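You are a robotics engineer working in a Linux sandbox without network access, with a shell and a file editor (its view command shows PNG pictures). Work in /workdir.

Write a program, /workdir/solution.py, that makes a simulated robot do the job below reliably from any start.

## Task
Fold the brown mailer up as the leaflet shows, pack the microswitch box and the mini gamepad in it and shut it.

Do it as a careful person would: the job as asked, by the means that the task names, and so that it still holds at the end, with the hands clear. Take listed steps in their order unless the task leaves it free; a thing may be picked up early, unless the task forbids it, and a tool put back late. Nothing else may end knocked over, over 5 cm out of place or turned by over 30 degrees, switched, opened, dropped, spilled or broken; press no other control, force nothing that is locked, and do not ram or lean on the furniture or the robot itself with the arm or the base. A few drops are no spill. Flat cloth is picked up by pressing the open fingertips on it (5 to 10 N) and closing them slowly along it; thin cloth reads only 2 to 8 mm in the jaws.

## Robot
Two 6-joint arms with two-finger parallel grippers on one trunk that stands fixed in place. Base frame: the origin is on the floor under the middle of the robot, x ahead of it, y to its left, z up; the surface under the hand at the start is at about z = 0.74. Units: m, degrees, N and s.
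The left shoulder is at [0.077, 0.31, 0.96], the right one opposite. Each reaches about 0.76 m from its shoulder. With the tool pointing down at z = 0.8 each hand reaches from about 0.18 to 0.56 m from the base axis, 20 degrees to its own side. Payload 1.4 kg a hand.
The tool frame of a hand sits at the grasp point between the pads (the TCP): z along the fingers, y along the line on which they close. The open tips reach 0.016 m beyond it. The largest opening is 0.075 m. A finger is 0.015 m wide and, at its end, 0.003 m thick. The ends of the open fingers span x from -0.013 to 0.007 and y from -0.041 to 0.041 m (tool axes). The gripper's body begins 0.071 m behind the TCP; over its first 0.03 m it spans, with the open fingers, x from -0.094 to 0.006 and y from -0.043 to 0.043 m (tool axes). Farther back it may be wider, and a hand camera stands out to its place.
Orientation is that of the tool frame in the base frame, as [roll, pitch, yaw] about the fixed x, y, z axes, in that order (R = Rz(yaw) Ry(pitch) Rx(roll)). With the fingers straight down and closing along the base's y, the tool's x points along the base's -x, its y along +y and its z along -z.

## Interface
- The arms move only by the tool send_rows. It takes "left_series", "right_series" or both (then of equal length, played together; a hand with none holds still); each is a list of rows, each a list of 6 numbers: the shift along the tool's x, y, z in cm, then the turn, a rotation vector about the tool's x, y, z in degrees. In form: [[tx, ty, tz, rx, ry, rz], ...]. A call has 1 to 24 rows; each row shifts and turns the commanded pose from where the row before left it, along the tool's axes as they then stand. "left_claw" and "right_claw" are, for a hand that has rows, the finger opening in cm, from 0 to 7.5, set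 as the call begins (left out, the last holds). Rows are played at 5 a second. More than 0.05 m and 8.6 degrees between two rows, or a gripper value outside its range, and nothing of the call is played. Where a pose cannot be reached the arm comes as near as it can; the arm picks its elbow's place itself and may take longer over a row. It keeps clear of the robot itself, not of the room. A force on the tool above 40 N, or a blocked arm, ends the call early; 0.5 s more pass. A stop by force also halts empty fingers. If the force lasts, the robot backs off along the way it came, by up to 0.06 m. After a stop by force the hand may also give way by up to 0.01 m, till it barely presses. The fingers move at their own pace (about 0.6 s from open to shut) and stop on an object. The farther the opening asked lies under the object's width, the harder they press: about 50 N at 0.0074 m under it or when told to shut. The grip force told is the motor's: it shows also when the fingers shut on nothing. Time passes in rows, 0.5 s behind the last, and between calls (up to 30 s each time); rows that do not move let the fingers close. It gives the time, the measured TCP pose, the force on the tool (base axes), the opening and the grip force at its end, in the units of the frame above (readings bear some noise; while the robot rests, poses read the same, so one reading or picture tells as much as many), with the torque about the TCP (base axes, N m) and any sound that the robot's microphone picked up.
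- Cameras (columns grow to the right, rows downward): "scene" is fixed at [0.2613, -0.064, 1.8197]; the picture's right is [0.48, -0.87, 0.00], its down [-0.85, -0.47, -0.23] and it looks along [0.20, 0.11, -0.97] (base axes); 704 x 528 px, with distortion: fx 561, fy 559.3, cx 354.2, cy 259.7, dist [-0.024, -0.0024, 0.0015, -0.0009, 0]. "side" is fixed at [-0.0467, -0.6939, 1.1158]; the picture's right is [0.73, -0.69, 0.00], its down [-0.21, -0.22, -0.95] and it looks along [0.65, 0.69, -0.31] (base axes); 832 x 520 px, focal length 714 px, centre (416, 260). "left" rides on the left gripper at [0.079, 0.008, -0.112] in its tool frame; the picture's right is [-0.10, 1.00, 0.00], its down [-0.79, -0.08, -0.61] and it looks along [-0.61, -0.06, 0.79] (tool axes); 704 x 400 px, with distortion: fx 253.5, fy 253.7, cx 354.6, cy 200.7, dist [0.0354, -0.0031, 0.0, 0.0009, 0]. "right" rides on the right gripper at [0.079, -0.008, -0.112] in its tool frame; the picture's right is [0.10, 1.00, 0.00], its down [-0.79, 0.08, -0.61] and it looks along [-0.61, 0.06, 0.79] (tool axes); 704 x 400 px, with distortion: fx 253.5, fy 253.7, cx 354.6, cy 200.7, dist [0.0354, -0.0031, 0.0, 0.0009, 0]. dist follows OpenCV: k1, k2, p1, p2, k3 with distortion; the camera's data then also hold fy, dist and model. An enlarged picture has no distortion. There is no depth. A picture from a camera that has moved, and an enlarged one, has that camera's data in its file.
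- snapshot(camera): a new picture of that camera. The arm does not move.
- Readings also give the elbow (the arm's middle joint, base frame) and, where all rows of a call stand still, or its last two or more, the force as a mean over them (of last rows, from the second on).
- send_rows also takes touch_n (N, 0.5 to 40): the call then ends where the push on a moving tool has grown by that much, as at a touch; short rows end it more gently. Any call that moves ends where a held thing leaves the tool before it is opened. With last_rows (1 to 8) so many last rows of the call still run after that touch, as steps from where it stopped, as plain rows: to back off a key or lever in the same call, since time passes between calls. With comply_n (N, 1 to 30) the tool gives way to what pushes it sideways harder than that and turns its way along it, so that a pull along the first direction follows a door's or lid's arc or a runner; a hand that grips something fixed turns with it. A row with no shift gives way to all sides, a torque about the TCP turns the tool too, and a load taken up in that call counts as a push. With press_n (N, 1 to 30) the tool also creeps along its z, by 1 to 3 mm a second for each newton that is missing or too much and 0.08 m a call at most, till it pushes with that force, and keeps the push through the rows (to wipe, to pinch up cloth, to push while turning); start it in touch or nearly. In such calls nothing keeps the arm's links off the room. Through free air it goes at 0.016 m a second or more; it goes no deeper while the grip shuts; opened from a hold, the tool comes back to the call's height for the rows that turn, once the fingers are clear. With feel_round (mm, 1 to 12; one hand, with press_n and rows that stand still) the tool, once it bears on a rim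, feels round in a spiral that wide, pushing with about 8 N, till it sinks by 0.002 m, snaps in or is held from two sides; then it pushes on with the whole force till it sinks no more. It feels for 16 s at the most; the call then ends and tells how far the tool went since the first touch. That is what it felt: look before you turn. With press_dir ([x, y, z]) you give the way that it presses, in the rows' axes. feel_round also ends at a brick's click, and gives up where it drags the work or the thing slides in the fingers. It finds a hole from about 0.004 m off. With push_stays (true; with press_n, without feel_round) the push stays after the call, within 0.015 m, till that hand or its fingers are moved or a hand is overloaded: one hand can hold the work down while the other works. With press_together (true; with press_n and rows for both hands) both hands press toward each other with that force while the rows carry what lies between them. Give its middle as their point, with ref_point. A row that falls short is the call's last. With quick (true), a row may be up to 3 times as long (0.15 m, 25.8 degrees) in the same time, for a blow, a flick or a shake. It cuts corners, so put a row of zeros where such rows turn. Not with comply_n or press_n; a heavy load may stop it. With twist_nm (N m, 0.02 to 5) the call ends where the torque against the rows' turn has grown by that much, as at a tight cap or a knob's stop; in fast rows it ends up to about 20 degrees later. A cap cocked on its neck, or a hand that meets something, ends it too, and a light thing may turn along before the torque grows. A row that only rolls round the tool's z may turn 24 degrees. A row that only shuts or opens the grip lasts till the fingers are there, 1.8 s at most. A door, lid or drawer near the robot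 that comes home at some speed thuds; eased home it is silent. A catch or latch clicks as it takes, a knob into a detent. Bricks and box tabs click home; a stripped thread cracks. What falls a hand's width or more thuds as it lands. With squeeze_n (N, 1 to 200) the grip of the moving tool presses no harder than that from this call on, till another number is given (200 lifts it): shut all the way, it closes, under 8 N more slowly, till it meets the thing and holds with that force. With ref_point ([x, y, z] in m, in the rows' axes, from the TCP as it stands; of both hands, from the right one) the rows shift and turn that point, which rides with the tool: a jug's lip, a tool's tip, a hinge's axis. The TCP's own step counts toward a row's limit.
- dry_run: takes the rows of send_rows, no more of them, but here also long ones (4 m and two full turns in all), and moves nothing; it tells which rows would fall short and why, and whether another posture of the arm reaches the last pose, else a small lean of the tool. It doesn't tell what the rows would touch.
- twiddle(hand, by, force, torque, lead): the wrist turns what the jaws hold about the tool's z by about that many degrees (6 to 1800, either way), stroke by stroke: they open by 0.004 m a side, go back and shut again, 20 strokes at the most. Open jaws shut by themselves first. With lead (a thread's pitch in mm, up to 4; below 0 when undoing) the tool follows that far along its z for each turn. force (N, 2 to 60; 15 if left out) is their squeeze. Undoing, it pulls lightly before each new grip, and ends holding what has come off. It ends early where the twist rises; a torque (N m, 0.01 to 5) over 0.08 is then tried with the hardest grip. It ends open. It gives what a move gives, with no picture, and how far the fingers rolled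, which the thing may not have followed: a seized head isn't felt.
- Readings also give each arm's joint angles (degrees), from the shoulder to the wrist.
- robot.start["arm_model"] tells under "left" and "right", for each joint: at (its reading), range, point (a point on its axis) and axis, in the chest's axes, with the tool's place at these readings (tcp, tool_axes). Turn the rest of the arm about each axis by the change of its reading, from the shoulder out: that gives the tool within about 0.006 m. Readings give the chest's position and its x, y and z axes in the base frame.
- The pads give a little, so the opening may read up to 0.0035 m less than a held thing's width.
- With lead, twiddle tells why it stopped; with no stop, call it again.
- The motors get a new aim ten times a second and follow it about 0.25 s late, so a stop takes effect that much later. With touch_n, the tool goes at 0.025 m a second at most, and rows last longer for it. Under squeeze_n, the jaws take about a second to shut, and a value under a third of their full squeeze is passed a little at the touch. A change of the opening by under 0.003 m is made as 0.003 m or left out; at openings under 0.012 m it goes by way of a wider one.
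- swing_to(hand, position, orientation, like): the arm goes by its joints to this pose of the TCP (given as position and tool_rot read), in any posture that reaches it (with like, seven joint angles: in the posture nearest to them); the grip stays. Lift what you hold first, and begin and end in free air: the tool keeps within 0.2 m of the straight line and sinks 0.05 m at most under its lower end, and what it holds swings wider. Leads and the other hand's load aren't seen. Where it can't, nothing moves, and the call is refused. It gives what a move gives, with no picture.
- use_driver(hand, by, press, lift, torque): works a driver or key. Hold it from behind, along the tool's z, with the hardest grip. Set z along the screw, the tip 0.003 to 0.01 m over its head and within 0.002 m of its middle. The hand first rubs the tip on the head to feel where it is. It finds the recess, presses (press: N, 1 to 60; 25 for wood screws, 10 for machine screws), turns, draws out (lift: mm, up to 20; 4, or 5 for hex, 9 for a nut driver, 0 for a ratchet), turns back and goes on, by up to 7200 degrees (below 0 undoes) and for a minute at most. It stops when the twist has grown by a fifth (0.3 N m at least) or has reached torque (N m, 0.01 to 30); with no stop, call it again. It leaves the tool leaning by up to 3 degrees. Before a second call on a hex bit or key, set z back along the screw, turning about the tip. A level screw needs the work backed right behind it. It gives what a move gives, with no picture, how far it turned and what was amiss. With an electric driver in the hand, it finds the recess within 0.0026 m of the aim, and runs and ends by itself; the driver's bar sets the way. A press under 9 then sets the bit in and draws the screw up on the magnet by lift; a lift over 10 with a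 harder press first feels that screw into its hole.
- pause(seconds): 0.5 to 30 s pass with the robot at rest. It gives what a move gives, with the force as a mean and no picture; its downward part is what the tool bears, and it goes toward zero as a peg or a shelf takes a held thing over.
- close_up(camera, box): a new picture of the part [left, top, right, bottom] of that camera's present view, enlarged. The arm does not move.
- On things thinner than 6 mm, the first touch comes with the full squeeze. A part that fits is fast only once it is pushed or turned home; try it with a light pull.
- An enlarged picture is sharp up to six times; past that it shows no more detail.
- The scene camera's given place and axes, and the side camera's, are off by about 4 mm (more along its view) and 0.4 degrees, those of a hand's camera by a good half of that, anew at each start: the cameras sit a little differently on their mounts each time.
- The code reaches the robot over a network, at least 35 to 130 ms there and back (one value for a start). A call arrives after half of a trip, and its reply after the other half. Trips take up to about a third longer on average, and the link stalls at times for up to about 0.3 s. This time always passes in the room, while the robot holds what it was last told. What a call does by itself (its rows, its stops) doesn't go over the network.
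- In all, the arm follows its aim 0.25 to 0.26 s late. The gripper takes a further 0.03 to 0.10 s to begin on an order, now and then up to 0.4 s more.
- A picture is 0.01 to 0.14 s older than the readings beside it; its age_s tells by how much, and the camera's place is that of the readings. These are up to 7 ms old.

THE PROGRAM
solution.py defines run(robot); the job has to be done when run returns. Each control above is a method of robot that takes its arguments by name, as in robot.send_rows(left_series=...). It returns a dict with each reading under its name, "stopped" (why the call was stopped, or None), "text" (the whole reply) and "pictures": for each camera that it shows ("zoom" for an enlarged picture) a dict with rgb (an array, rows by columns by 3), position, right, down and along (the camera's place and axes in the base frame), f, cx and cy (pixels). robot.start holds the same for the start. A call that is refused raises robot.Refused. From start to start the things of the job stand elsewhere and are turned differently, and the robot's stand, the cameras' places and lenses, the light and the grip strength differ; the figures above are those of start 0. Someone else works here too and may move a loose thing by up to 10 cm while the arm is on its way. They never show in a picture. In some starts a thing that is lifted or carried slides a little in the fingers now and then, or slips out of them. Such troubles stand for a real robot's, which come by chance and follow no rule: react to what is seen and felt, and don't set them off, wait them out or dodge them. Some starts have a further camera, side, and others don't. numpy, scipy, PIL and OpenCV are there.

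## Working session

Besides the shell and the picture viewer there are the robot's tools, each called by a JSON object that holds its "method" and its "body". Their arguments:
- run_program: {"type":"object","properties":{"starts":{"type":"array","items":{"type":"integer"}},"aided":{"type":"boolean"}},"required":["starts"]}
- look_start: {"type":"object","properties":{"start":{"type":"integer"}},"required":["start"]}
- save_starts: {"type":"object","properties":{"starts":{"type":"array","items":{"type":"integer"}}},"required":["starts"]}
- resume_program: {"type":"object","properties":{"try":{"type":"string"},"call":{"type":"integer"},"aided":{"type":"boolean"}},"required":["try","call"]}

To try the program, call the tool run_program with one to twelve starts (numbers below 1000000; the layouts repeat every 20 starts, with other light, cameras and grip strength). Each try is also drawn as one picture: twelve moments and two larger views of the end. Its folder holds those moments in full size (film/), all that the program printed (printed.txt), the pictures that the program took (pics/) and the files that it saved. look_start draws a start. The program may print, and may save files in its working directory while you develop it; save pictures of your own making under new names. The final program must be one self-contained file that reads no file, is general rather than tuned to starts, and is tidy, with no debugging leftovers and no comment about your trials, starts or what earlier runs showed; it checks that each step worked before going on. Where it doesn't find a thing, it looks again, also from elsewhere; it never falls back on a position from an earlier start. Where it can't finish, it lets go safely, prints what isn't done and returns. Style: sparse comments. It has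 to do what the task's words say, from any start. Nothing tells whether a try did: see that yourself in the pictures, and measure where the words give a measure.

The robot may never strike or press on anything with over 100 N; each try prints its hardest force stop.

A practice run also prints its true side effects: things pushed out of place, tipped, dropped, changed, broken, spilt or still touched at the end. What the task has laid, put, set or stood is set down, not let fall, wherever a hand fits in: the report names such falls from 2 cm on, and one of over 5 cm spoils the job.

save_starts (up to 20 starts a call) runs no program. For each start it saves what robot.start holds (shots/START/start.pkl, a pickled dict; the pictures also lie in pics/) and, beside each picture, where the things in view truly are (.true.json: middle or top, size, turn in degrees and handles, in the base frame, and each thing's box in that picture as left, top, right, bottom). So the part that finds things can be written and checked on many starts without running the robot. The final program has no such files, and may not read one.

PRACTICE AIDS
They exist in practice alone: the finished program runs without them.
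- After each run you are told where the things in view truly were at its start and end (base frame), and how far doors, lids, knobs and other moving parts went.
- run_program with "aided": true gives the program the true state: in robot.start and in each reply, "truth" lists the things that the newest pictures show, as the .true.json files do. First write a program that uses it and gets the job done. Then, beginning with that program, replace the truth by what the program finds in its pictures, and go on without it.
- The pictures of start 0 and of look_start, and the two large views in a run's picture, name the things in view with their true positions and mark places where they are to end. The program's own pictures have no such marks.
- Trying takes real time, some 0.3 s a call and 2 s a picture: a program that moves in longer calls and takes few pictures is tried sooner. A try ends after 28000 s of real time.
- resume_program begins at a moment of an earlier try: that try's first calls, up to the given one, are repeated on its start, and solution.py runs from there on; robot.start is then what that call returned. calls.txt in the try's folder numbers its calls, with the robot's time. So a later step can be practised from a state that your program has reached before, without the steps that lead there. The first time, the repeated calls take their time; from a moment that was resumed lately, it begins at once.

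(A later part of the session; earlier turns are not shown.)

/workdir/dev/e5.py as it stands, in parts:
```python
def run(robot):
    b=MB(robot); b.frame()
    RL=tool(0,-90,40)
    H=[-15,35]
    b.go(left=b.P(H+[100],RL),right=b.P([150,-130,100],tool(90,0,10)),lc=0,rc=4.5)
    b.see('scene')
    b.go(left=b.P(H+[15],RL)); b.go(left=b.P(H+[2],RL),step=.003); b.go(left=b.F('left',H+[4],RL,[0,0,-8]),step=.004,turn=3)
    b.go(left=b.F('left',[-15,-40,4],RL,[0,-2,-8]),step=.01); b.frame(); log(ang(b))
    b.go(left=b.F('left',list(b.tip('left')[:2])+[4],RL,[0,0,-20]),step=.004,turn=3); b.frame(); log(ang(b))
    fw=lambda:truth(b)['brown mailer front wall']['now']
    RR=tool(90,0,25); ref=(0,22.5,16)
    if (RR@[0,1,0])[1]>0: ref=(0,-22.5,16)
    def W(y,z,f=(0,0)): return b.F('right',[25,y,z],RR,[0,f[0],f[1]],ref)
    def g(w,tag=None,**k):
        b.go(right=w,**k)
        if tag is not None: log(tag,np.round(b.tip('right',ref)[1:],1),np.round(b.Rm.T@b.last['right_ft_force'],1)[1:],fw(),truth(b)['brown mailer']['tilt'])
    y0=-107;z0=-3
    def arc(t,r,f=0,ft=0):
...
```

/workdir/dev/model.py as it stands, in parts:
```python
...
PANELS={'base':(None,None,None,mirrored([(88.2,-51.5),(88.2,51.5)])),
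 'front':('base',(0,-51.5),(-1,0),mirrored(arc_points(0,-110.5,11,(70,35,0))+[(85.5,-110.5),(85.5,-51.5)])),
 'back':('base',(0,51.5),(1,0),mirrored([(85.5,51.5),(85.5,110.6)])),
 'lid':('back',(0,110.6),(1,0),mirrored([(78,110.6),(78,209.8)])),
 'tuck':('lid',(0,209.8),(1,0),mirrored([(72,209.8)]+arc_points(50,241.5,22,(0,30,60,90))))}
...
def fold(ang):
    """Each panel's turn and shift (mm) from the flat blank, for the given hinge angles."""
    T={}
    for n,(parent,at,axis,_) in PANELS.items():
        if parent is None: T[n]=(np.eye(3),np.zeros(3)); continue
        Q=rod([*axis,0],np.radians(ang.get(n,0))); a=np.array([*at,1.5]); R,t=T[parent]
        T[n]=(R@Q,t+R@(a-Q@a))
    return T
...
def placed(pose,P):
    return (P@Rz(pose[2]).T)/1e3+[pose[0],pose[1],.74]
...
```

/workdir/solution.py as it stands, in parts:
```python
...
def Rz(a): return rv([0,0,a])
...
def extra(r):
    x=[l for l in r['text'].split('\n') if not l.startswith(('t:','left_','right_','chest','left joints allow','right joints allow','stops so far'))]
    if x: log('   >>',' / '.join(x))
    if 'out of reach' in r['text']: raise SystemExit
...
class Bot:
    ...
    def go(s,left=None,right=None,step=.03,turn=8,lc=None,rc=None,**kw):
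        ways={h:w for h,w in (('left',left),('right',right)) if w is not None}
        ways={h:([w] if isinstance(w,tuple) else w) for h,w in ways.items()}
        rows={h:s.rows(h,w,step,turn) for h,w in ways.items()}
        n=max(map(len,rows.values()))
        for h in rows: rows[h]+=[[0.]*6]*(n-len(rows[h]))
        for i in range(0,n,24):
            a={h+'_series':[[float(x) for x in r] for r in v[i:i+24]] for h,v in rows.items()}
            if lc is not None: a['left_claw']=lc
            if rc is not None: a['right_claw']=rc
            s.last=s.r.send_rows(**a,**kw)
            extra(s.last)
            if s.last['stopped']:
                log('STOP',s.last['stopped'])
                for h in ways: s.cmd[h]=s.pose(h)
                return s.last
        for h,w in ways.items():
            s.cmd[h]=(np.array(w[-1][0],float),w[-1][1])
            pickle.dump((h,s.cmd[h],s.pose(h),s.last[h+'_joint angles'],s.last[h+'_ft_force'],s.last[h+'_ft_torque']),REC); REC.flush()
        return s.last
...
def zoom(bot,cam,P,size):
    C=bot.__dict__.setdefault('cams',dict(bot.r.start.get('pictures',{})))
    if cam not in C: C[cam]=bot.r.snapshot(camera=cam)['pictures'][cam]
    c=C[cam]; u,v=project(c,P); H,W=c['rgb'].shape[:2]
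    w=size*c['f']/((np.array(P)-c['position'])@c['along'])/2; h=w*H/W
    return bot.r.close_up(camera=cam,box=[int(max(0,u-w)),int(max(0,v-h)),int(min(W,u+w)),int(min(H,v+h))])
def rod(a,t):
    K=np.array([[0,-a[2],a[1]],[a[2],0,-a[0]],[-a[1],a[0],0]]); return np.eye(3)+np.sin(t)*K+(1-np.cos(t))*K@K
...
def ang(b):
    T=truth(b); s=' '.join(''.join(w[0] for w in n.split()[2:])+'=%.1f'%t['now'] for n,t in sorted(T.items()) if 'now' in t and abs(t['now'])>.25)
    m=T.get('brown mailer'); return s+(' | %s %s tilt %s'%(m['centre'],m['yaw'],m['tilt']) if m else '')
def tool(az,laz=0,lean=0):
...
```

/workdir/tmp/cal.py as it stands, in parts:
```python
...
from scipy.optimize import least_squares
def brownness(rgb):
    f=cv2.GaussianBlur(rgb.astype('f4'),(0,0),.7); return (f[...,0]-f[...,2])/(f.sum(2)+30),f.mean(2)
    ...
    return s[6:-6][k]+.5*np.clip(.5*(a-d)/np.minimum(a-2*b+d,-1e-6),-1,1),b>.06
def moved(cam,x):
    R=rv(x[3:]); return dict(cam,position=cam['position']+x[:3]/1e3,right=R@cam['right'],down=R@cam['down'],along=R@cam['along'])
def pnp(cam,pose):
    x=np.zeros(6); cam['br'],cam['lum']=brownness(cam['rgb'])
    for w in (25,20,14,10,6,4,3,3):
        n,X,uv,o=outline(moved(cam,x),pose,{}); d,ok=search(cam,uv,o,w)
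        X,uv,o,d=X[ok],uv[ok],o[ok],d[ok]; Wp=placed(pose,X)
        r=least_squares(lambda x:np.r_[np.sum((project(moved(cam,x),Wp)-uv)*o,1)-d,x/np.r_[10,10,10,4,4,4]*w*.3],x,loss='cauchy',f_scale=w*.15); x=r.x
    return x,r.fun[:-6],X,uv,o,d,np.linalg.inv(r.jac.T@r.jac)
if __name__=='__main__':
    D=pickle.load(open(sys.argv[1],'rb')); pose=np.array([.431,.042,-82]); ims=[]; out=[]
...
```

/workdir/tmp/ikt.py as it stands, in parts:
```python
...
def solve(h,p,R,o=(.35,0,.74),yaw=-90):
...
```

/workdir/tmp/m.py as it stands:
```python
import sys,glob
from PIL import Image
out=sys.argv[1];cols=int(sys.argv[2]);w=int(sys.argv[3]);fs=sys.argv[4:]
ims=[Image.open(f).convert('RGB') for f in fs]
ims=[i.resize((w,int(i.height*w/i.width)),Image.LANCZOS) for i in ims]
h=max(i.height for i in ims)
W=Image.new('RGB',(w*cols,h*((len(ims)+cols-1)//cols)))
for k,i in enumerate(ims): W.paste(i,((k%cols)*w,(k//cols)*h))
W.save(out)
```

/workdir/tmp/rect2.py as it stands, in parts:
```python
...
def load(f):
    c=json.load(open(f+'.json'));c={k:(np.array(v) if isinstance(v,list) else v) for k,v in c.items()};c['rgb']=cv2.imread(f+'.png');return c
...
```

```bash
cd /workdir; mkdir -p src; cat > src/a_base.py <<'E'
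import cv2
import numpy as np
from scipy.optimize import least_squares
from scipy.spatial.transform import Rotation

TABLE = 0.74
HANDS = ('left', 'right')
SIDE = {'left': -1, 'right': 1}
TIP = (0, 0, 16)
DOWN = np.diag([-1., 1, -1])


class Failed(Exception):
    pass


def turn(vector):
    """Rotation matrix of a rotation vector in degrees."""
    return cv2.Rodrigues(np.radians(np.asarray(vector, float)))[0]


def about_z(angle):
    return turn([0, 0, angle])


def turn_of(R):
    return Rotation.from_matrix(R).as_rotvec(degrees=True)


def polar(angle):
    return np.array([np.cos(np.radians(angle)), np.sin(np.radians(angle))])


def wrap(angle, period=360):
    return (angle + period / 2) % period - period / 2


def tool(heading, toward=0, lean=0):
    """Fingers down, gripper body toward `heading`, tips leaning toward `toward` (degrees left of +y)."""
    way = about_z(toward) @ [0, 1, 0]
    return turn(np.cross([0, 0, -1], way) * lean) @ about_z(heading + 90) @ DOWN


class Arm:
    """Kinematics of one arm, and how its true pose differs from its readings."""
    JOINTS = [0, 1, 3, 4, 5, 6]
    SERVO = np.degrees(1 / np.array([80, 80, 80, 11, 11, 11.]))
    FLEX = np.array([.04, .04, .04, .8, .9, .6])
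    # joint offsets, camera mount (mm, degrees), arm mount (mm, degrees)
    SPREAD = np.array([1.] * 3 + [3.] * 3 + [2.] * 3 + [.25] * 3 + [1.5] * 3 + [.6] * 3)

    def __init__(self, model, chest):
        pick = lambda key: np.array(model[key], float)[self.JOINTS]
        self.at, self.limits, self.points = pick('at'), pick('range'), pick('point') + chest
        self.axes = pick('axis') / np.linalg.norm(pick('axis'), axis=1)[:, None]
        self.tcp = np.array(model['tcp']) + chest
        u, _, v = np.linalg.svd(np.array(model['tool_axes']).T)
        self.R = u @ v
        self.error = np.zeros(18)

    def forward(self, q):
        R, t, points, axes = np.eye(3), np.zeros(3), [], []
        for point, axis, angle in zip(self.points, self.axes, q - self.at):
            points.append(R @ point + t)
            axes.append(R @ axis)
            Q = turn(axis * angle)
            R, t = R @ Q, t + R @ (point - Q @ point)
        return R @ self.tcp + t, R @ self.R, np.array(points), np.array(axes)

    def inverse(self, p, R):
        """Joint angles for a pose, and their distance from the limits (negative if out of reach)."""
        side = -np.sign(self.points[0, 1])
        wrist = p - .19 * R[:, 2] - self.points[0]
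        swing = np.degrees(np.arctan2(wrist[1], wrist[0]))
        roll = wrap(swing - np.degrees(np.arctan2(-R[1, 0], -R[0, 0])))
        q = np.array([side * swing, 35, 90, 40, 90, np.clip(side * roll, -100, 100)])
        for _ in range(40):
            a, A, points, axes = self.forward(q)
            miss = np.r_[p - a, .2 * np.radians(turn_of(R @ A.T))]
            if np.linalg.norm(miss) < 1e-4:
                return q, np.abs(q[:, None] - self.limits).min()
            J = np.vstack([np.cross(axes, a - points).T, .2 * axes.T])
            step = np.degrees(np.linalg.solve(J.T @ J + 2e-5 * np.eye(6), J.T @ miss))
            q = np.clip(q + step * min(1, 25 / np.abs(step).max()), *self.limits.T)
        return q, -1e3 * np.linalg.norm(miss)

    def sag(self, q):
        p, R, points, axes = self.forward(q)
        weights = [(1, 10, points[2]), (2, 10, points[2:4].mean(0)), (3, 4.5, points[4]),
                   (4, 4, points[5]), (5, 7, p - R @ [.02, 0, .13])]
        torque = sum(-w * np.cross(axes, at - points)[:, 2] * (np.arange(6) <= k) for k, w, at in weights)
        return self.FLEX * (torque - [0, 9, 5, .3, 0, 0])

    def true_pose(self, q, error=None, sag=None):
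        e = self.error if error is None else error
        p, R = self.forward(q + e[:6] + (self.sag(q) if sag is None else sag))[:2]
        Q = turn(e[15:])
        return self.points[0] + Q @ (p - self.points[0]) + e[12:15] / 1e3, Q @ R

    def command(self, p, R, force=(0, 0, 0), at=None):
        """The pose to command so that the tool truly stands at (p, R) and pushes with `force`."""
        Q = turn(self.error[15:]).T
        home = lambda x: self.points[0] + Q @ (x - self.error[12:15] / 1e3 - self.points[0])
        q, margin = self.inverse(home(p), Q @ R)
        _, _, points, axes = self.forward(q)
        torque = np.cross(axes, home(p if at is None else at) - points) @ np.asarray(force, float)
        q = q - self.error[:6] - self.sag(q) + torque * (self.SERVO + self.FLEX)
        if margin >= 0:
            margin = min((q - self.limits[:, 0]).min(), (self.limits[:, 1] - q).min())
        return (*self.forward(q)[:2], margin)


def project(cam, P):
    d = np.asarray(P, float) - cam['position']
    z = np.maximum(d @ cam['along'], 1e-3)
    x, y = np.clip(d @ cam['right'] / z, -3, 3), np.clip(d @ cam['down'] / z, -3, 3)
    if cam.get('dist') is not None:
        k1, k2, p1, p2, k3 = cam['dist']
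        r = np.minimum(x * x + y * y, 4)
        k = 1 + r * (k1 + r * (k2 + r * k3))
        x, y = x * k + 2 * p1 * x * y + p2 * (r + 2 * x * x), y * k + p1 * (r + 2 * y * y) + 2 * p2 * x * y
    return np.stack([cam['f'] * x + cam['cx'], cam.get('fy', cam['f']) * y + cam['cy']], -1)


def axes_of(cam):
    return np.column_stack([cam['right'], cam['down'], cam['along']])


def posed(cam, position, axes):
    return dict(cam, position=position, right=axes[:, 0], down=axes[:, 1], along=axes[:, 2])


def nudged(cam, x):
    return posed(cam, cam['position'] + x[:3] / 1e3, turn(x[3:]) @ axes_of(cam))


class Rig:
    """The robot, with moves and pictures in true coordinates."""

    def __init__(self, robot):
        self.robot = robot
        self.last = robot.start
        chest = np.array(self.last['chest position'])
        self.arms = {h: Arm(self.last['arm_model'][h], chest) for h in HANDS}
        self.aim = {h: self.reading(h) for h in HANDS}
        self.fixed = {n: c for n, c in self.last['pictures'].items() if n not in HANDS}
        self.mounts = {n: np.zeros(6) for n in self.fixed}
        self.heard = ''

    def reading(self, hand):
        R = Rotation.from_euler('xyz', self.last[hand + '_tool_rot'], degrees=True).as_matrix()
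        return np.array(self.last[hand + '_position'], float), R

    def joints(self, hand):
        return np.array(self.last[hand + '_joint angles'], float)[Arm.JOINTS]

    def pose(self, hand):
        arm, q = self.arms[hand], self.joints(hand)
        strain = np.clip(arm.inverse(*self.aim[hand])[0] - q, -15, 15)
        return arm.true_pose(q - strain * Arm.FLEX / Arm.SERVO)

    def width(self, hand):
        return 1e3 * self.last[hand + '_width']

    def rows(self, ways, step, swing):
        out = {h: [] for h in ways}
        now = {h: self.aim[h] for h in ways}
        for i in range(max(map(len, ways.values()))):
            goal = {h: way[min(i, len(way) - 1)][:2] for h, way in ways.items()}
            spin = {h: turn_of(now[h][1].T @ goal[h][1]) for h in ways}
            n = max(max(1e3 * np.linalg.norm(goal[h][0] - now[h][0]) / step, np.linalg.norm(spin[h]) / swing)
                    for h in ways)
            n = max(1, int(np.ceil(n)))
            for h in ways:
                shift, R = (goal[h][0] - now[h][0]) / n, now[h][1]
                for _ in range(n):
                    out[h].append([float(v) for v in (*(100 * R.T @ shift), *(spin[h] / n))])
                    R = R @ turn(spin[h] / n)
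            now = goal
        return out

    def move(self, ways, step=35, swing=8, claws=None, **options):
        """Play each hand's way (commanded poses). Returns False where a force stopped it."""
        ways = {h: way if isinstance(way, list) else [way] for h, way in ways.items()}
        for h, way in ways.items():
            if any(len(w) > 2 and w[2] < 0 for w in way):
                raise Failed(f'the {h} hand cannot reach its place')
        rows = self.rows(ways, step, swing)
        options.update({h + '_claw': mm / 10 for h, mm in (claws or {}).items()})
        for i in range(0, len(next(iter(rows.values()))), 24):
            self.last = self.robot.send_rows(**{h + '_series': r[i:i + 24] for h, r in rows.items()}, **options)
            self.heard += self.last['text']
            short = 'out of reach' in self.last['text']
            if self.last['stopped'] or short:
                for h in ways:
                    self.aim[h] = self.reading(h)
                if short:
                    raise Failed('an arm could not follow its way')
                return False
        for h, way in ways.items():
            self.aim[h] = way[-1][:2]
        return True

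    def grip(self, hand, mm, **options):
        self.move({hand: [self.aim[hand]] * 2}, claws={hand: mm}, **options)

    def raw_picture(self, name, box=None):
        if box is None:
            cam = self.robot.snapshot(camera=name)['pictures'][name]
        else:
            cam = self.robot.close_up(camera=name, box=box)['pictures']['zoom']
        cam = {k: np.array(v) if isinstance(v, list) else v for k, v in cam.items()}
        cam['name'] = name
        if name in HANDS:
            p, R = self.reading(name)
            cam['mount'] = R.T @ (cam['position'] - p), R.T @ axes_of(cam)
            cam['joints'] = self.joints(name)
        return cam

    def corrected(self, cam, error=None, sag=None):
        name = cam['name']
        if name not in HANDS:
            return nudged(cam, self.mounts[name] if error is None else error)
        e = self.arms[name].error if error is None else error
        p, R = self.arms[name].true_pose(cam['joints'], e, sag)
        return posed(cam, p + R @ (cam['mount'][0] + e[6:9] / 1e3), R @ turn(e[9:12]) @ cam['mount'][1])

    def zoom_box(self, name, centre, size):
        cam = self.fixed[name]
        (u, v), (high, wide) = project(cam, centre), cam['rgb'].shape[:2]
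        w = min(size * cam['f'] / ((centre - cam['position']) @ cam['along']), wide) / 2
        h = w * high / wide
        u, v = np.clip(u, w, wide - w), np.clip(v, h, high - h)
        return [int(u - w), int(v - h), int(u + w), int(v + h)]

    def picture(self, name, centre=None, size=None):
        return self.corrected(self.raw_picture(name, None if centre is None else self.zoom_box(name, centre, size)))
E
python3 - <<'E'
s=open('dev/model.py').read()
s=s.replace("rod([*axis,0],np.radians(ang.get(n,0)))","turn(np.array([*axis,0])*ang.get(n,0))").replace("Rz(","about_z(")
t=open('tmp/cal.py').read()
s+=t[t.index('def brownness'):t.index('def moved')]+t[t.index('def pnp'):t.index("if __name__")].replace('moved(','nudged(')
s+='''
def calibrate(rig,views,pose):
    seen=[]
    for cam in views:
        c=rig.corrected(cam); x,res=pnp(c,pose)[:2]
        if len(res)>100 and np.median(abs(res))<.6:
            c=nudged(c,x); Q=about_z(pose[2]).T
            seen.append((cam,Q@(c['position']-[*pose[:2],TABLE]),Q@axes_of(c),rig.arms[cam['name']].sag(cam['joints']) if cam['name'] in HANDS else None))
    names=list(HANDS)+list(rig.fixed); spread=[Arm.SPREAD]*2+[np.array([4,4,4,.4,.4,.4])]*len(rig.fixed)
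    cut=np.cumsum([3]+[len(s) for s in spread])
    def parts(u): return pose+u[:3]*[.01,.01,1],{n:u[a:b]*s for n,s,a,b in zip(names,spread,cut,cut[1:])}
    def miss(u):
        at,errors=parts(u); Q=about_z(at[2]); out=[]
        for cam,p,R,sag in seen:
            c=rig.corrected(cam,errors[cam['name']],sag); w=turn_of(axes_of(c)@(Q@R).T)
            d=c['position']-[*at[:2],TABLE]-Q@p; far=cam['name'] not in HANDS
            if far: d=d+np.cross(np.radians(w),-Q@p); out+=[d*1e3/[.5,.5,3],w/[.5,.5,.1]]
            else: out+=[d*1e3/.7,w/.14]
        return np.concatenate(out+[u[3:]])
    r=least_squares(miss,np.zeros(cut[-1]),loss='soft_l1',f_scale=2)
    at,errors=parts(r.x)
    for n,e in errors.items():
        if n in HANDS: rig.arms[n].error=e
        else: rig.mounts[n]=e
    log('calib',len(seen),len(views),at,np.round(r.fun[:6*len(seen)].reshape(-1,6).std(0),2),{n:np.round(e,1) for n,e in errors.items()})
    return at
'''
open('src/b_vision.py','w').write(s)
E
cat > src/d_dev.py <<'E'
import pickle,base64,traceback
np.set_printoptions(precision=3, suppress=True, linewidth=200)
LOG=open('log.txt','w')
def log(*a): print(*a,file=LOG,flush=True)
SHORT={'front wall':'front','back wall':'back','lid':'lid','tuck flap':'tuck'}
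for n,w in (('R','right'),('L','left')):
    for k,v in (('front ear','fear'),('back ear','bear'),('lid wing','wing'),('outer wall','outer'),('wall top','top'),('inner wall','inner')): SHORT[w+' '+k]=v+n
class Spy:
    def __init__(s,robot,n): s.r=robot; s.start=robot.start; s.n=n; s.Refused=robot.Refused; s.T={}; s.note(robot.start)
    def note(s,r):
        s.fresh={t['name']:t for t in r.get('truth',[])}; s.T.update(s.fresh)
        x=[l for l in r['text'].split('\n') if not l.startswith(('t:','left_','right_','chest','left joints allow','right joints allow','stops so far'))]
        if 'pictures' not in r or not r['pictures']:
            if x: log('   >>',' / '.join(x)[:400])
    def __getattr__(s,k):
        def call(**a):
            r=getattr(s.r,k)(**a); s.n+=1; s.note(r); return r
        return call
    def angles(s): return {SHORT[n[13:]]:t['now'] for n,t in s.fresh.items() if 'now' in t}
    def pose(s):
        m=s.T['brown mailer']; yaw=m['yaw']
        P=[(t['pivot'],PANELS[SHORT[n[13:]]][1]) for n,t in s.fresh.items() if 'now' in t and PANELS[SHORT[n[13:]]][0]=='base']
        if len(P)>=3:
            a=np.array([complex(*p[0][:2]) for p in P]); b=np.array([complex(*p[1]) for p in P]); y=np.degrees(np.angle(np.sum((a-a.mean())*np.conj(b-b.mean()))))
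            yaw=np.clip(y,yaw-.5,yaw+.5)
        return np.array(m['centre'][:2]+[yaw])
    def show(s):
        m=s.fresh.get('brown mailer')
        return ' '.join('%s=%.0f'%kv for kv in sorted(s.angles().items()) if abs(kv[1])>=1)+(' | %.3f %.3f %.0f%s'%(*m['centre'][:2],m['yaw'],' tilt %d'%m['tilt'] if m['tilt'] else '') if m else '')
def save(job,tag):
    rig=job.rig
    st=dict(n=rig.robot.n,aim=rig.aim,err={h:rig.arms[h].error for h in HANDS},mounts=rig.mounts,fixed={n:{k:(v.shape if k=='rgb' else v) for k,v in c.items() if k not in('br','lum')} for n,c in rig.fixed.items()},job={k:v for k,v in job.__dict__.items() if k!='rig'})
    pickle.dump(st,open(f'ck_{tag}.pkl','wb')); log('== checkpoint',tag,rig.robot.n,rig.last['t'],rig.robot.show())
def begin(robot):
    st=pickle.loads(base64.b64decode(STATE)) if STATE else None
    rig=Rig(Spy(robot,st['n'] if st else 0)); job=Job(rig)
    if st:
        rig.aim=st['aim']; rig.mounts=st['mounts']; job.__dict__.update(st['job'])
        rig.fixed={n:dict(c,rgb=np.zeros(c['rgb'],'u1')) for n,c in st['fixed'].items()}
        for h in HANDS: rig.arms[h].error=st['err'][h]
    return job
def rep(job,h,tag='',at=TIP):
    rig=job.rig
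    log(tag,h[0],np.round(job.tip(h,at),0),'F',np.round(-about_z(job.pose[2]).T@rig.last[h+'_ft_force'],0),'w%.0f'%rig.width(h),rig.robot.show())
def see(job,cam='side',p=(0,0,40),size=.4): job.rig.picture(cam,job.world(p),size)
def run(robot):
    job=begin(robot)
    try: script(job)
    except Exception: log(traceback.format_exc()[-700:])
    save(job,'end')
E
cat > src/c_job.py <<'E'
class Job:
    def __init__(self, rig):
        self.rig = rig
        self.pose = np.array([.36, 0, -90.])

    def world(self, p):
        return placed(self.pose, np.asarray(p, float))

    def aim(self, hand, p, R, force=(0, 0, 0), at=TIP):
        """Command that puts the tool's point `at` on p, all in the mailer's frame (mm, N)."""
        Q, point = about_z(self.pose[2]), self.world(p)
        return self.rig.arms[hand].command(point - Q @ R @ at / 1e3, Q @ R, Q @ force, point)

    def tip(self, hand, at=TIP):
        p, R = self.rig.pose(hand)
        return about_z(self.pose[2]).T @ (1e3 * (p - self.world([0, 0, 0])) + R @ at)

    def parked(self, hand):
        return self.rig.arms[hand].command(np.array([.3, -.36 * SIDE[hand], .96]), DOWN)

    def survey(self):
        rig = self.rig
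        rig.move({h: self.parked(h) for h in HANDS}, claws={h: 75 for h in HANDS})
        self.pose = rig.robot.pose()
        views = [rig.raw_picture(n, rig.zoom_box(n, self.world([0, 70, 0]), .7)) for n in rig.fixed]
        centre = self.world([0, 30, 0])
        for x, y, z, heading, toward, lean in ((.30, .17, .90, 30, 0, 0), (.28, .13, .88, 10, 45, 30), (.36, .20, .86, 50, 90, 35),
                                               (.42, .22, .90, 100, 90, 15), (.40, .12, .88, 130, 20, 20)):
            Q = about_z(-90)
            goal = {h: rig.arms[h].command(np.array([x + (centre[0] - .4) / 2, centre[1] - s * (y + .06), z]), Q @ tool(s * heading, s * toward, lean))
                    for h, s in SIDE.items()}
            log([round(g[2]) for g in goal.values()])
            rig.move({h: [g] * 2 for h, g in goal.items() if g[2] > 2})
            views += [rig.raw_picture(h) for h, g in goal.items() if g[2] > 2]
        self.pose = calibrate(rig, views, self.pose)
        self.shift = self.pose - rig.robot.pose()
        log('shift', self.shift)

    def locate(self):
        self.pose = self.rig.robot.pose() + self.shift
E
cat > mk.py <<'E'
import sys,glob,base64,pickle,subprocess,os
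# mk.py script [run ck]
st=''
if len(sys.argv)>2:
    d=glob.glob(f'runs/{int(sys.argv[2]):03d}_*')[0]; raw=open(f'{d}/ck_{sys.argv[3]}.pkl','rb').read(); st=base64.b64encode(raw).decode(); print(os.path.basename(d),'call',pickle.loads(raw)['n'])
s=''.join(open(f).read()+'\n\n' for f in sorted(glob.glob('src/[a-d]_*.py')))+open(f'dev/{sys.argv[1]}.py').read()+f'\nSTATE="{st}"\n'
open('solution.py','w').write(s)
subprocess.run(['python3','-c',"import runpy; runpy.run_path('/workdir/solution.py')"],cwd='/tmp')
E
cat > dev/f1.py <<'E'
def script(job):
    rig=job.rig; job.survey(); save(job,'survey')
    def drag(goal):
        R={h:tool(s*45,s*45,10) for h,s in SIDE.items()}; H={h:np.array([s*125,-20,3.]) for h,s in SIDE.items()}
        rig.move({h:job.aim(h,H[h]+[0,0,15],R[h]) for h in HANDS},claws={h:0 for h in HANDS})
        rig.move({h:job.aim(h,H[h],R[h],(0,0,-5)) for h in HANDS},step=4)
        for h in HANDS: rep(job,h,'down')
        a=job.pose.copy(); way={h:[] for h in HANDS}
        for u in np.linspace(0,1,5)[1:]:
            job.pose=a+u*(goal-a)
            for h in HANDS: way[h].append(job.aim(h,H[h],about_z(a[2]-job.pose[2])@R[h],(0,0,-5)))
        rig.move(way,step=10); job.locate()
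        for h in HANDS: rep(job,h,'dragged')
        rig.move({h:job.aim(h,job.tip(h)+[0,0,0],R[h]) for h in HANDS},step=5)
        rig.move({h:job.aim(h,job.tip(h)+[0,0,40],R[h]) for h in HANDS}); job.locate()
    see(job,'scene',(0,50,0),.7)
    drag(np.array([.36,0,-90.])); save(job,'placed')
E
python3 mk.py f1; cat > show.sh <<'E'
d=$(ls -d runs/* | tail -1); echo $d; cat $d/log.txt; python3 tmp/m.py tmp/a.png ${2:-2} ${3:-500} $(ls $d/pics/*.png | grep -v /000_ | tail -${1:-4})
E
python3 - <<'E'
import os,pickle; os.chdir('/tmp'); exec(open('/workdir/solution.py').read())
st=pickle.load(open('/workdir/shots/7/start.pkl','rb'))
for h,s in SIDE.items():
    A=Arm(st['arm_model'][h],np.array([0,0,.96]))
    for az in (-80,0,90,140): print(h,az,A.inverse(np.array([.4,-.1*s,.76]),about_z(-90)@tool(s*az,s*90,30)))
E
```

```text
left -80 (array([ 12.854,  41.646, 115.169,  15.866,  60.828,  94.766]), np.float64(23.23446296327765))
left 0 (array([ 16.92 ,  44.329, 102.398,  23.734,  61.424,  19.359]), np.float64(59.423812689598314))
left 90 (array([ 24.496,  36.03 , 111.84 ,  18.667,  62.935, -62.245]), np.float64(55.7549936970315))
left 140 (array([  24.77 ,   31.799,  122.35 ,   12.254,   62.999, -111.947]), np.float64(6.052780823656292))
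right -80 (array([ 12.867,  41.65 , 115.148,  15.875,  60.829,  94.779]), np.float64(23.22051874833015))
right 0 (array([ 16.936,  44.326, 102.39 ,  23.737,  61.426,  19.376]), np.float64(59.42583026831983))
right 90 (array([ 24.505,  36.025, 111.849,  18.659,  62.938, -62.237]), np.float64(55.76293771779426))
right 140 (array([  24.772,   31.8  ,  122.357,   12.245,   63.   , -111.946]), np.float64(6.054116494044507))
```

{"method": "run_program", "body": {"starts": [7], "aided": true}}

```text
start 7: the program ran to its end; ended at 28 s after 24 calls; force stops 0; side effects: none; picture: runs/025_start7/film.png
truly, at the start (base frame, m): brown mailer middle [0.412, -0.028, 0.741], turned -83.0 degrees; microswitch box middle [0.514, -0.332, 0.748], turned -22.0 degrees; brown mailer inside top [0.416, -0.027, 0.743], turned -83.0 degrees; mini gamepad middle [0.439, 0.347, 0.748], turned -146.0 degrees; brown mailer right front ear middle [0.347, -0.145, 0.741], turned to -0.0 degrees (shut 90.0, open 0.0); brown mailer front wall middle [0.332, -0.038, 0.741], turned to 0.0 degrees (shut 90.0, open 0.0); brown mailer right outer wall middle [0.428, -0.145, 0.741], turned to -0.0 degrees (shut 90.0, open 0.0); brown mailer right wall top middle [0.432, -0.177, 0.741], turned to -0.0 degrees (shut 90.0, open 0.0); brown mailer right inner wall middle [0.436, -0.209, 0.741], turned to -0.0 degrees (shut 90.0, open 0.0); brown mailer left front ear middle [0.32, 0.069, 0.741], turned to -0.0 degrees (shut 90.0, open 0.0); brown mailer right back ear middle [0.505, -0.124, 0.741], turned to 0.0 degrees (shut 90.0, open 0.0); brown mailer back wall middle [0.493, -0.017, 0.741], turned to -0.0 degrees (shut 90.0, open 0.0); brown mailer left outer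 wall middle [0.397, 0.089, 0.741], turned to -0.0 degrees (shut 90.0, open 0.0); brown mailer left wall top middle [0.393, 0.122, 0.741], turned to -0.0 degrees (shut 90.0, open 0.0); brown mailer left back ear middle [0.477, 0.089, 0.741], turned to 0.0 degrees (shut 90.0, open 0.0); brown mailer right lid wing middle [0.584, -0.105, 0.741], turned to 0.0 degrees (shut 90.0, open 0.0)
truly, at the end (base frame, m): brown mailer middle [0.389, -0.016, 0.742], turned -88.0 degrees; microswitch box middle [0.514, -0.332, 0.748], turned -22.0 degrees; brown mailer inside top [0.393, -0.016, 0.743], turned -88.0 degrees; mini gamepad middle [0.439, 0.347, 0.748], turned -146.0 degrees; brown mailer left outer wall middle [0.384, 0.102, 0.742], turned to -0.0 degrees (shut 90.0, open 0.0); brown mailer left wall top middle [0.382, 0.135, 0.742], turned to 0.2 degrees (shut 90.0, open 0.0); brown mailer right outer wall middle [0.394, -0.134, 0.742], turned to 0.0 degrees (shut 90.0, open 0.0); brown mailer right wall top middle [0.395, -0.166, 0.742], turned to 0.1 degrees (shut 90.0, open 0.0); brown mailer right front ear middle [0.314, -0.126, 0.742], turned to 0.0 degrees (shut 90.0, open 0.0); brown mailer left inner wall middle [0.381, 0.167, 0.742], turned to -0.0 degrees (shut 90.0, open 0.0); brown mailer left front ear middle [0.304, 0.088, 0.742], turned to 0.0 degrees (shut 90.0, open 0.0); brown mailer right inner wall middle [0.396, -0.198, 0.742], turned to -0.0 degrees (shut 90.0, open 0.0); brown mailer left back ear middle [0.463, 0.095, 0.742], turned to 0.0 degrees (shut 90.0, open 0.0); brown mailer right back ear middle [0.473, -0.12, 0.742], turned to 0.1 degrees (shut 90.0, open 0.0); brown mailer front wall middle [0.308, -0.019, 0.742], turned to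 0.0 degrees (shut 90.0, open 0.0); brown mailer back wall middle [0.47, -0.012, 0.742], turned to -0.0 degrees (shut 90.0, open 0.0)
truly, parts that move: brown mailer right front ear turns from 90 (shut) to 0 (open) degrees: -0 at the start, -0 to -0 on the way, 0 at the end; brown mailer front wall turns from 90 (shut) to 0 (open) degrees: 0 at the start, 0 to 0 on the way, 0 at the end; brown mailer right outer wall turns from 90 (shut) to 0 (open) degrees: -0 at the start, -0 to -0 on the way, 0 at the end; brown mailer right wall top turns from 90 (shut) to 0 (open) degrees: -0 at the start, -0 to 0.1 on the way, 0.1 at the end; brown mailer right inner wall turns from 90 (shut) to 0 (open) degrees: -0 at the start, -0 to -0 on the way, -0 at the end; brown mailer left front ear turns from 90 (shut) to 0 (open) degrees: -0 at the start, -0 to -0 on the way, 0 at the end; brown mailer right back ear turns from 90 (shut) to 0 (open) degrees: 0 at the start, 0 to 0.1 on the way, 0.1 at the end; brown mailer back wall turns from 90 (shut) to 0 (open) degrees: -0 at the start, -0 to -0 on the way, -0 at the end
```

```bash
cd /workdir; sh show.sh 13 5 300
```

```text
runs/025_start7
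[29, 30]
[35, 34]
[38, 31]
[25, 17]
[17, 9]
calib 12 12 [  0.408  -0.026 -82.713] [0.59 0.69 0.5  0.56 0.78 0.65] {'left': array([ 0.5,  0.4,  0.2,  0.7,  2.5,  1.3,  0.1,  0.6, -1.3,  0. ,  0. , -0. , -0.7, -0.1, -0.7, -0.3, -0.7, -0.2]), 'right': array([-0. ,  1.3,  0.2,  1.4,  1. ,  3.6,  0.7, -1.6, -0.9, -0.2, -0. ,  0.1,  2. ,  0.6, -0.6, -0. , -1.3, -0. ]), 'scene': array([-1.3, -0.5, -1.5, -0.2,  0.3,  0.3]), 'side': array([-8.6, -3. ,  2.6, -0. ,  0.2, -0.4])}
shift [-0.004  0.002 -0.185]
== checkpoint survey 18 13.8  | 0.412 -0.028 -83
down l [-129.  -24.    6.] F [ 4.  6. -8.] w0  | 0.412 -0.028 -83
down r [126. -26.   3.] F [ 0. -1. -6.] w0  | 0.412 -0.028 -83
dragged l [-128.  -24.    6.] F [-5. -4. -4.] w0  | 0.391 -0.017 -87
dragged r [114. -35.   5.] F [ 0. -7. -1.] w0  | 0.391 -0.017 -87
== checkpoint placed 24 27.7  | 0.389 -0.016 -88
== checkpoint end 24 27.7  | 0.389 -0.016 -88
```

```bash
cd /workdir
cat > tmp/geo2.py <<'E'
import pickle
log=print
for f in ('a_base','b_vision'): exec(open(f'/workdir/src/{f}.py').read())
from scipy.spatial import cKDTree
np.set_printoptions(precision=0,suppress=True,linewidth=200)
st=pickle.load(open('/workdir/shots/7/start.pkl','rb'))
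AR={h:Arm(st['arm_model'][h],np.array([0,0,.96])) for h in HANDS}
def seg(a,b,r,n=None):
    a,b=np.array(a,float),np.array(b,float); n=n or int(np.linalg.norm(b-a)/max(4,r*.5))+2
    return np.c_[np.linspace(a,b,n),np.full(n,r)]
def hand_parts(w):
    F=[]
    for z in np.arange(16,-62,-3.):
        x0=np.interp(-z,[-16,3,22,35,48],[-6,-25,-45,-60,-94]); t=np.interp(-z,[-16,10,45,62],[2,7,23,25])
        for x in np.linspace(x0,6,int((6-x0)/4)+2):
            tt=t*np.interp(x,[-94,-40,6],[.3,.8,1])
            for s in (1,-1): F+=[(x,s*w/2,z,0),(x,s*(w/2+tt),z,0)]
    B=[(x,y,z,0) for x in np.linspace(-94,6,18) for y in np.linspace(-1,1,15)*max(40,w/2+23) for z in (-62,-71,-80)]
    return {'finger':np.array(F),'body':np.array(B),'motor':seg((-44,0,-100),(-44,0,-175),30),'cam':np.r_[seg((-15,0,-105),(70,0,-118),9),[[85,0,-118,24]]]}
def cloud(h,p,R,w=0,at=TIP,pose=(.36,0,-90)):
    Q=about_z(pose[2]); o=np.array([*pose[:2],.74]); tcp=np.array(p,float)-R@at
    q,m=AR[h].inverse(o+Q@tcp/1e3,Q@R); _,_,pts,ax=AR[h].forward(q); pts=(pts-o)@Q*1e3; ax=ax@Q
    P={k:np.c_[v[:,:3]@R.T+tcp,v[:,3]] for k,v in hand_parts(w).items()}
    c=tcp+R@[-44,0,-166]; out=ax[4]*np.sign(ax[4]@(pts[4]-c))
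    P['j5']=np.r_[seg(c+out*40,c+out*70,34),seg(c+out*60,pts[3]+out*30,28)]
    P['j4']=seg(pts[3]-ax[3]*20,pts[3]+ax[3]*20,36); P['fore']=seg(pts[3],pts[2],38)
    return P,m,q
def card(ang):
    T=fold(ang); out={}
    for n,(_,_,_,poly) in PANELS.items():
        P=np.array(poly,'f4'); g=np.stack(np.meshgrid(np.arange(P[:,0].min(),P[:,0].max(),3),np.arange(P[:,1].min(),P[:,1].max(),3)),-1).reshape(-1,2)
        g=g[[cv2.pointPolygonTest(P,(float(a),float(b)),False)>=0 for a,b in g]]
        X=np.r_[np.c_[g,np.full(len(g),1.5)],EDGES[n][0]]; out[n]=X@T[n][0].T+T[n][1]
    return out
def chk(tag='',ang=None,pose=(.36,0,-90),lim=12,**hands):
    C={h:cloud(h,*v,pose=pose) for h,v in hands.items()}; s=tag+':'; K=card(ang) if ang is not None else {}
    for h,(P,m,q) in C.items():
        s+=f' [{h[0]} ik {m:.0f}'
        for k,v in P.items():
            z=(v[:,2]-v[:,3]).min()
            if k!='finger' and z<lim or z<-3: s+=f' {k}-table {z:.0f}'
            W=placed(pose,v[:,:3])*1e3; d=np.hypot(np.maximum(W[:,0]-120,0),np.maximum(abs(W[:,2]-895)-25,0))-v[:,3]
            if d.min()<lim: s+=f' {k}-chest {d.min():.0f}'
            for n,X in K.items():
                d=(cKDTree(X).query(v[:,:3])[0]-v[:,3]).min()-1.5
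                if d<(lim if k!='finger' else 4): s+=f' {k}-{n} {d:.0f}'
        s+=']'
    if len(C)==2:
        best=min(((np.linalg.norm(a[:,None,:3]-b[None,:,:3],axis=2)-a[:,None,3]-b[None,:,3]).min(),k,l) for k,a in C['left'][0].items() for l,b in C['right'][0].items() for a,b in [(a[::3] if len(a)>200 else a,b[::3] if len(b)>200 else b)])
        s+=' arms %.0f %s-%s'%best
    print(s); return C,K
def draw(sets,f='/workdir/tmp/a.png'):
    rows=[]
    for C,K in sets:
        r=[]
        for V,o in (([[1,0,0],[0,0,-1],[0,-1,0]],(250,300)),([[0,1,0],[0,0,-1],[1,0,0]],(250,300)),([[1,0,0],[0,-1,0],[0,0,1]],(250,170))):
            V=np.array(V); im=np.full((320,500,3),255,'u1'); L=[]
            for i,(n,X) in enumerate(K.items()): L+=[(*x,1.5,(60+i*7,120+i*23%60,200-i*31%70)) for x in X@V.T]
            for h,(P,_,_) in C.items():
                for j,v in enumerate(P.values()): L+=[(*x,max(rr,1.5),(200-j*15,90+j*15,40) if h=='left' else (40+j*15,160-j*12,40+j*10)) for x,rr in zip(v[:,:3]@V.T,v[:,3])]
            for x,y,z,rr,c in sorted(L,key=lambda a:a[2]): cv2.circle(im,(int(x+o[0]),int(y+o[1])),int(rr+.5),c,-1)
            r.append(im)
        rows.append(np.hstack(r))
    cv2.imwrite(f,np.vstack(rows))
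E
cat > tmp/t.py <<'E'
exec(open('/workdir/tmp/geo2.py').read())
H=((-35,15,3),tool(-90,-90,35))
S=[]
for R,n in ((tool(90,0,10),'plain'),(tool(90,65,25),'lean')):
  for t in (0,45,90,120):
    y,z=-51.5-59*np.cos(np.radians(t)),59*np.sin(np.radians(t))
    r=chk(f'{n} {t}',dict(back=80,front=t),left=H,right=((50,y,z),R,30,(0,-15*np.sign(R[1,1]),16)))
    if t==90:S.append(r)
draw(S)
E
python3 tmp/t.py
```

```text
plain 0: [l ik 59 finger-base -1 body-back 6 body-lid 7 body-bearL 8 body-wingL 6 j5-lid 8 j5-tuck -20] [r ik 57 finger-front 0] arms 36 j4-j5
plain 45: [l ik 59 finger-base -1 body-back 6 body-lid 7 body-bearL 8 body-wingL 6 j5-lid 8 j5-tuck -20] [r ik 55 finger-front 0] arms 4 j4-j5
plain 90: [l ik 59 finger-base -1 body-back 6 body-lid 7 body-bearL 8 body-wingL 6 j5-lid 8 j5-tuck -20] [r ik 50 finger-front 0] arms -18 j4-j5
plain 120: [l ik 59 finger-base -1 body-front 10 body-back 6 body-lid 7 body-bearL 8 body-wingL 6 j5-lid 8 j5-tuck -20] [r ik 50 finger-front -1] arms -10 j4-j5
lean 0: [l ik 59 finger-base -1 body-back 6 body-lid 7 body-bearL 8 body-wingL 6 j5-lid 8 j5-tuck -20] [r ik 34 finger-front -1] arms 49 body-body
lean 45: [l ik 59 finger-base -1 body-back 6 body-lid 7 body-bearL 8 body-wingL 6 j5-lid 8 j5-tuck -20] [r ik 39 finger-front -1] arms 43 body-finger
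lean 90: [l ik 59 finger-base -1 body-back 6 body-lid 7 body-bearL 8 body-wingL 6 j5-lid 8 j5-tuck -20] [r ik 48 finger-front -1] arms 23 body-finger
lean 120: [l ik 59 finger-base -1 body-front 10 body-back 6 body-lid 7 body-bearL 8 body-wingL 6 j5-lid 8 j5-tuck -20] [r ik 53 finger-front -1] arms 17 body-finger
```

View /workdir/tmp/a.png

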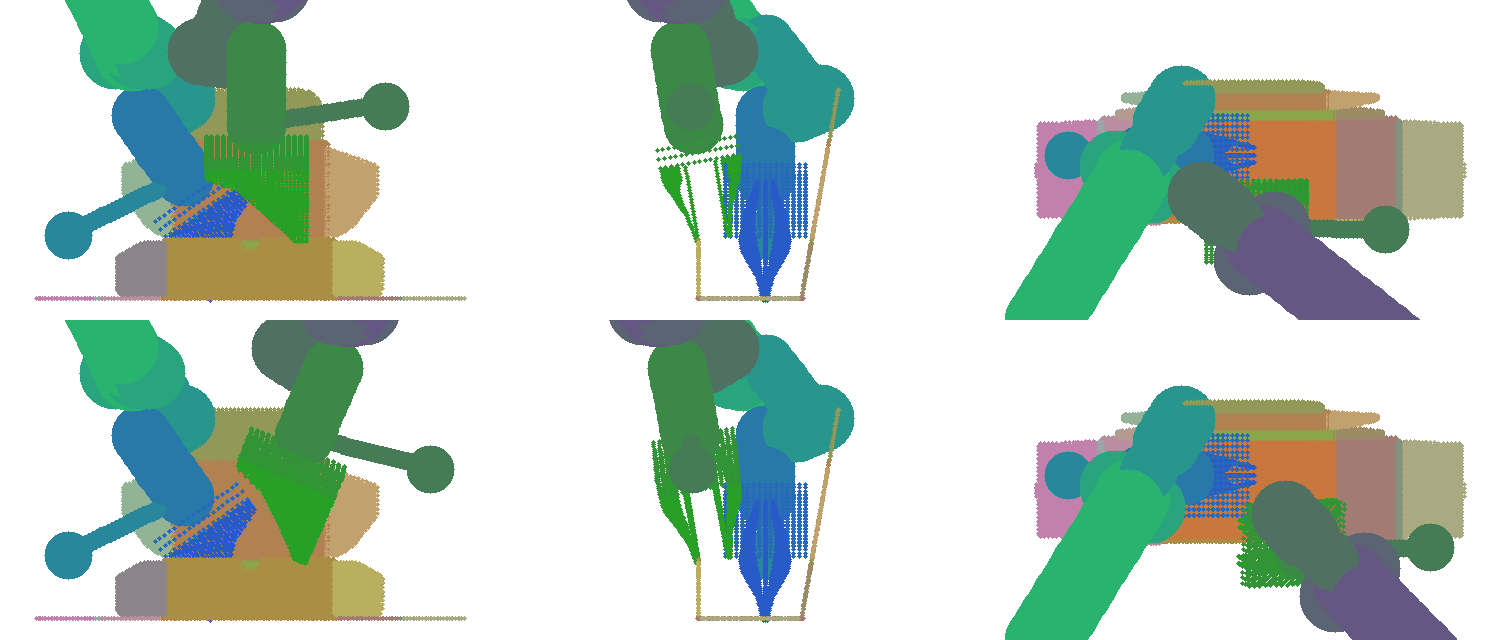

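```bash
cd /workdir; cat >> src/c_job.py <<'E'

    def hold(self, hand, p, R, force):
        rig, p = self.rig, np.array([*p, 4.])
        rig.move({hand: [self.aim(hand, p + [0, 0, z], R) for z in (70, 12)]}, claws={hand: 0})
        rig.move({hand: self.aim(hand, p, R, (0, 0, -6))}, step=4)
        self.spot = hand, self.tip(hand), R
        rig.move({hand: self.pressing(force)}, step=5, swing=3)

    def pressing(self, force):
        hand, p, R = self.spot
        return self.aim(hand, p, R, force)

    def release(self, z=70):
        hand, p, R = self.spot
        self.rig.move({hand: [self.aim(hand, p + [0, 0, dz], R) for dz in (0, z)]}, step=20)
E
cat > dev/f2.py <<'E'
def script(job):
    rig=job.rig; see(job,'scene',(0,50,0),.7); job.locate()
    R=tool(90,65,25); at=(0,-15*np.sign(R[1,1]),16)
    def W(y,z,f=(0,0)): return job.aim('right',(50,y,z),R,(0,*f),at)
    rig.move({'right':W(-122,40)},claws={'right':30})
    job.hold('left',(-35,15),tool(-90,-70,38),(0,0,-22)); job.locate(); rep(job,'left','hold')
    rig.move({'right':W(-120,10)}); rig.move({'right':W(-120,2,(0,-2))},step=4); rep(job,'right','table',at)
    z0=job.tip('right',at)[2]
    rig.move({'right':W(-108,z0,(3,-1.5))},step=5); rep(job,'right','slide',at)
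    y0=job.tip('right',at)[1]
    N=8
    rig.move({'right':W(y0,z0,(N,-1))},step=10); rep(job,'right','push',at); y0=job.tip('right',at)[1]
    see(job,'side',(30,-80,10),.25)
    def arc(t,N,T):
        c,s=polar(t); return W(y0+59-59*c,z0+59*s,(N*c+T*s,-N*s+T*c))
    for t in (3,6,10,15,20,30,40,50,60):
        rig.move({'right':arc(t,N,min(4,1+t/5))},step=8); rep(job,'right',t,at)
        if t in(10,40): see(job,'side',(30,-80,10),.25)
        if t>10 and rig.robot.angles()['front']<3: break
    rig.move({'right':[arc(t,0,0),W(-125,job.tip('right',at)[2]+10)]}); rep(job,'right','off',at)
E
python3 mk.py f2 25 placed
```

```text
025_start7 call 24
```

{"method": "resume_program", "body": {"try": "025_start7", "call": 24, "aided": true}}

```text
start 7: the program ran to its end; ended at 55 s after 16 calls; force stops 1, the hardest at 40 N; side effects: mailer is still touched; picture: runs/026_start7/film.png
truly, at the start (base frame, m): brown mailer middle [0.412, -0.028, 0.741], turned -83.0 degrees; microswitch box middle [0.514, -0.332, 0.748], turned -22.0 degrees; brown mailer inside top [0.416, -0.027, 0.743], turned -83.0 degrees; mini gamepad middle [0.439, 0.347, 0.748], turned -146.0 degrees; brown mailer right front ear middle [0.347, -0.145, 0.741], turned to -0.0 degrees (shut 90.0, open 0.0); brown mailer front wall middle [0.332, -0.038, 0.741], turned to 0.0 degrees (shut 90.0, open 0.0); brown mailer right outer wall middle [0.428, -0.145, 0.741], turned to -0.0 degrees (shut 90.0, open 0.0); brown mailer right wall top middle [0.432, -0.177, 0.741], turned to -0.0 degrees (shut 90.0, open 0.0); brown mailer right inner wall middle [0.436, -0.209, 0.741], turned to -0.0 degrees (shut 90.0, open 0.0); brown mailer left front ear middle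 [0.32, 0.069, 0.741], turned to -0.0 degrees (shut 90.0, open 0.0); brown mailer right back ear middle [0.505, -0.124, 0.741], turned to 0.0 degrees (shut 90.0, open 0.0); brown mailer back wall middle [0.493, -0.017, 0.741], turned to -0.0 degrees (shut 90.0, open 0.0); brown mailer left outer wall middle [0.397, 0.089, 0.741], turned to -0.0 degrees (shut 90.0, open 0.0); brown mailer left wall top middle [0.393, 0.122, 0.741], turned to -0.0 degrees (shut 90.0, open 0.0); brown mailer left back ear middle [0.477, 0.089, 0.741], turned to 0.0 degrees (shut 90.0, open 0.0); brown mailer right lid wing middle [0.584, -0.105, 0.741], turned to 0.0 degrees (shut 90.0, open 0.0)
truly, at the end (base frame, m): brown mailer middle [0.397, -0.016, 0.741], turned -83.0 degrees; microswitch box middle [0.514, -0.332, 0.748], turned -22.0 degrees; brown mailer inside top [0.4, -0.015, 0.743], turned -83.0 degrees; mini gamepad middle [0.439, 0.347, 0.748], turned -146.0 degrees; brown mailer left outer wall middle [0.382, 0.101, 0.742], turned to 0.2 degrees (shut 90.0, open 0.0); brown mailer back wall middle [0.477, -0.005, 0.742], turned to 0.0 degrees (shut 90.0, open 0.0); brown mailer left back ear middle [0.462, 0.101, 0.742], turned to 0.1 degrees (shut 90.0, open 0.0); brown mailer front wall middle [0.316, -0.026, 0.742], turned to 0.2 degrees (shut 90.0, open 0.0); brown mailer left wall top middle [0.378, 0.134, 0.742], turned to 0.2 degrees (shut 90.0, open 0.0); brown mailer left front ear middle [0.304, 0.081, 0.742], turned to 0.0 degrees (shut 90.0, open 0.0); brown mailer right front ear middle [0.331, -0.132, 0.742], turned to 0.0 degrees (shut 90.0, open 0.0); brown mailer left inner wall middle [0.373, 0.166, 0.742], turned to -0.0 degrees (shut 90.0, open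 0.0); brown mailer right outer wall middle [0.411, -0.133, 0.742], turned to 0.1 degrees (shut 90.0, open 0.0); brown mailer lid middle [0.556, 0.005, 0.742], turned to -0.0 degrees (shut 90.0, open 0.0); brown mailer left lid wing middle [0.543, 0.102, 0.742], turned to 0.1 degrees (shut 90.0, open 0.0); brown mailer right back ear middle [0.489, -0.112, 0.742], turned to 0.2 degrees (shut 90.0, open 0.0)
truly, parts that move: brown mailer right front ear turns from 90 (shut) to 0 (open) degrees: -0 at the start, -0 to -0 on the way, 0 at the end; brown mailer front wall turns from 90 (shut) to 0 (open) degrees: 0 at the start, 0 to 0.3 on the way, 0.2 at the end; brown mailer right outer wall turns from 90 (shut) to 0 (open) degrees: -0 at the start, -0 to 0.1 on the way, 0.1 at the end; brown mailer right wall top turns from 90 (shut) to 0 (open) degrees: -0 at the start, -0 to 0.1 on the way, 0.1 at the end; brown mailer right inner wall turns from 90 (shut) to 0 (open) degrees: -0 at the start, -0 to -0 on the way, -0 at the end; brown mailer left front ear turns from 90 (shut) to 0 (open) degrees: -0 at the start, -0 to -0 on the way, 0 at the end; brown mailer right back ear turns from 90 (shut) to 0 (open) degrees: 0 at the start, 0 to 0.2 on the way, 0.2 at the end; brown mailer back wall turns from 90 (shut) to 0 (open) degrees: -0 at the start, -0 to 0.1 on the way, 0 at the end
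```

```bash
cd /workdir; sh show.sh 3 3 450
```

```text
runs/026_start7
hold l [-36.  11.  10.] F [ -0.   0. -21.] w0  | 0.389 -0.016 -88
table r [  53. -122.    4.] F [-1.  1. -6.] w30  | 0.389 -0.016 -88
slide r [  54. -112.    3.] F [ 2.  1. -2.] w30  | 0.389 -0.016 -88
   >> stopped in row 5 (left hand): the force on the tool passed its limit at 40 N (the readings are from after the stop); the commanded pose is now the measured one
push r [  54. -106.    3.] F [ 1.  0. -2.] w30  | 0.395 -0.016 -84
3 r [ 32. -39.  39.] F [ 1. -2. -2.] w30  | 0.397 -0.016 -83
6 r [ 33. -38.  42.] F [0. 0. 1.] w30  | 0.397 -0.016 -83
10 r [ 32. -35.  47.] F [ 1. -0.  1.] w30  | 0.397 -0.016 -83
15 r [ 31. -32.  54.] F [1. 0. 1.] w30  | 0.397 -0.016 -83
off r [  50. -120.   63.] F [-1.  0.  3.] w30  | 0.397 -0.016 -83
== checkpoint end 40 54.9  | 0.397 -0.016 -83
```

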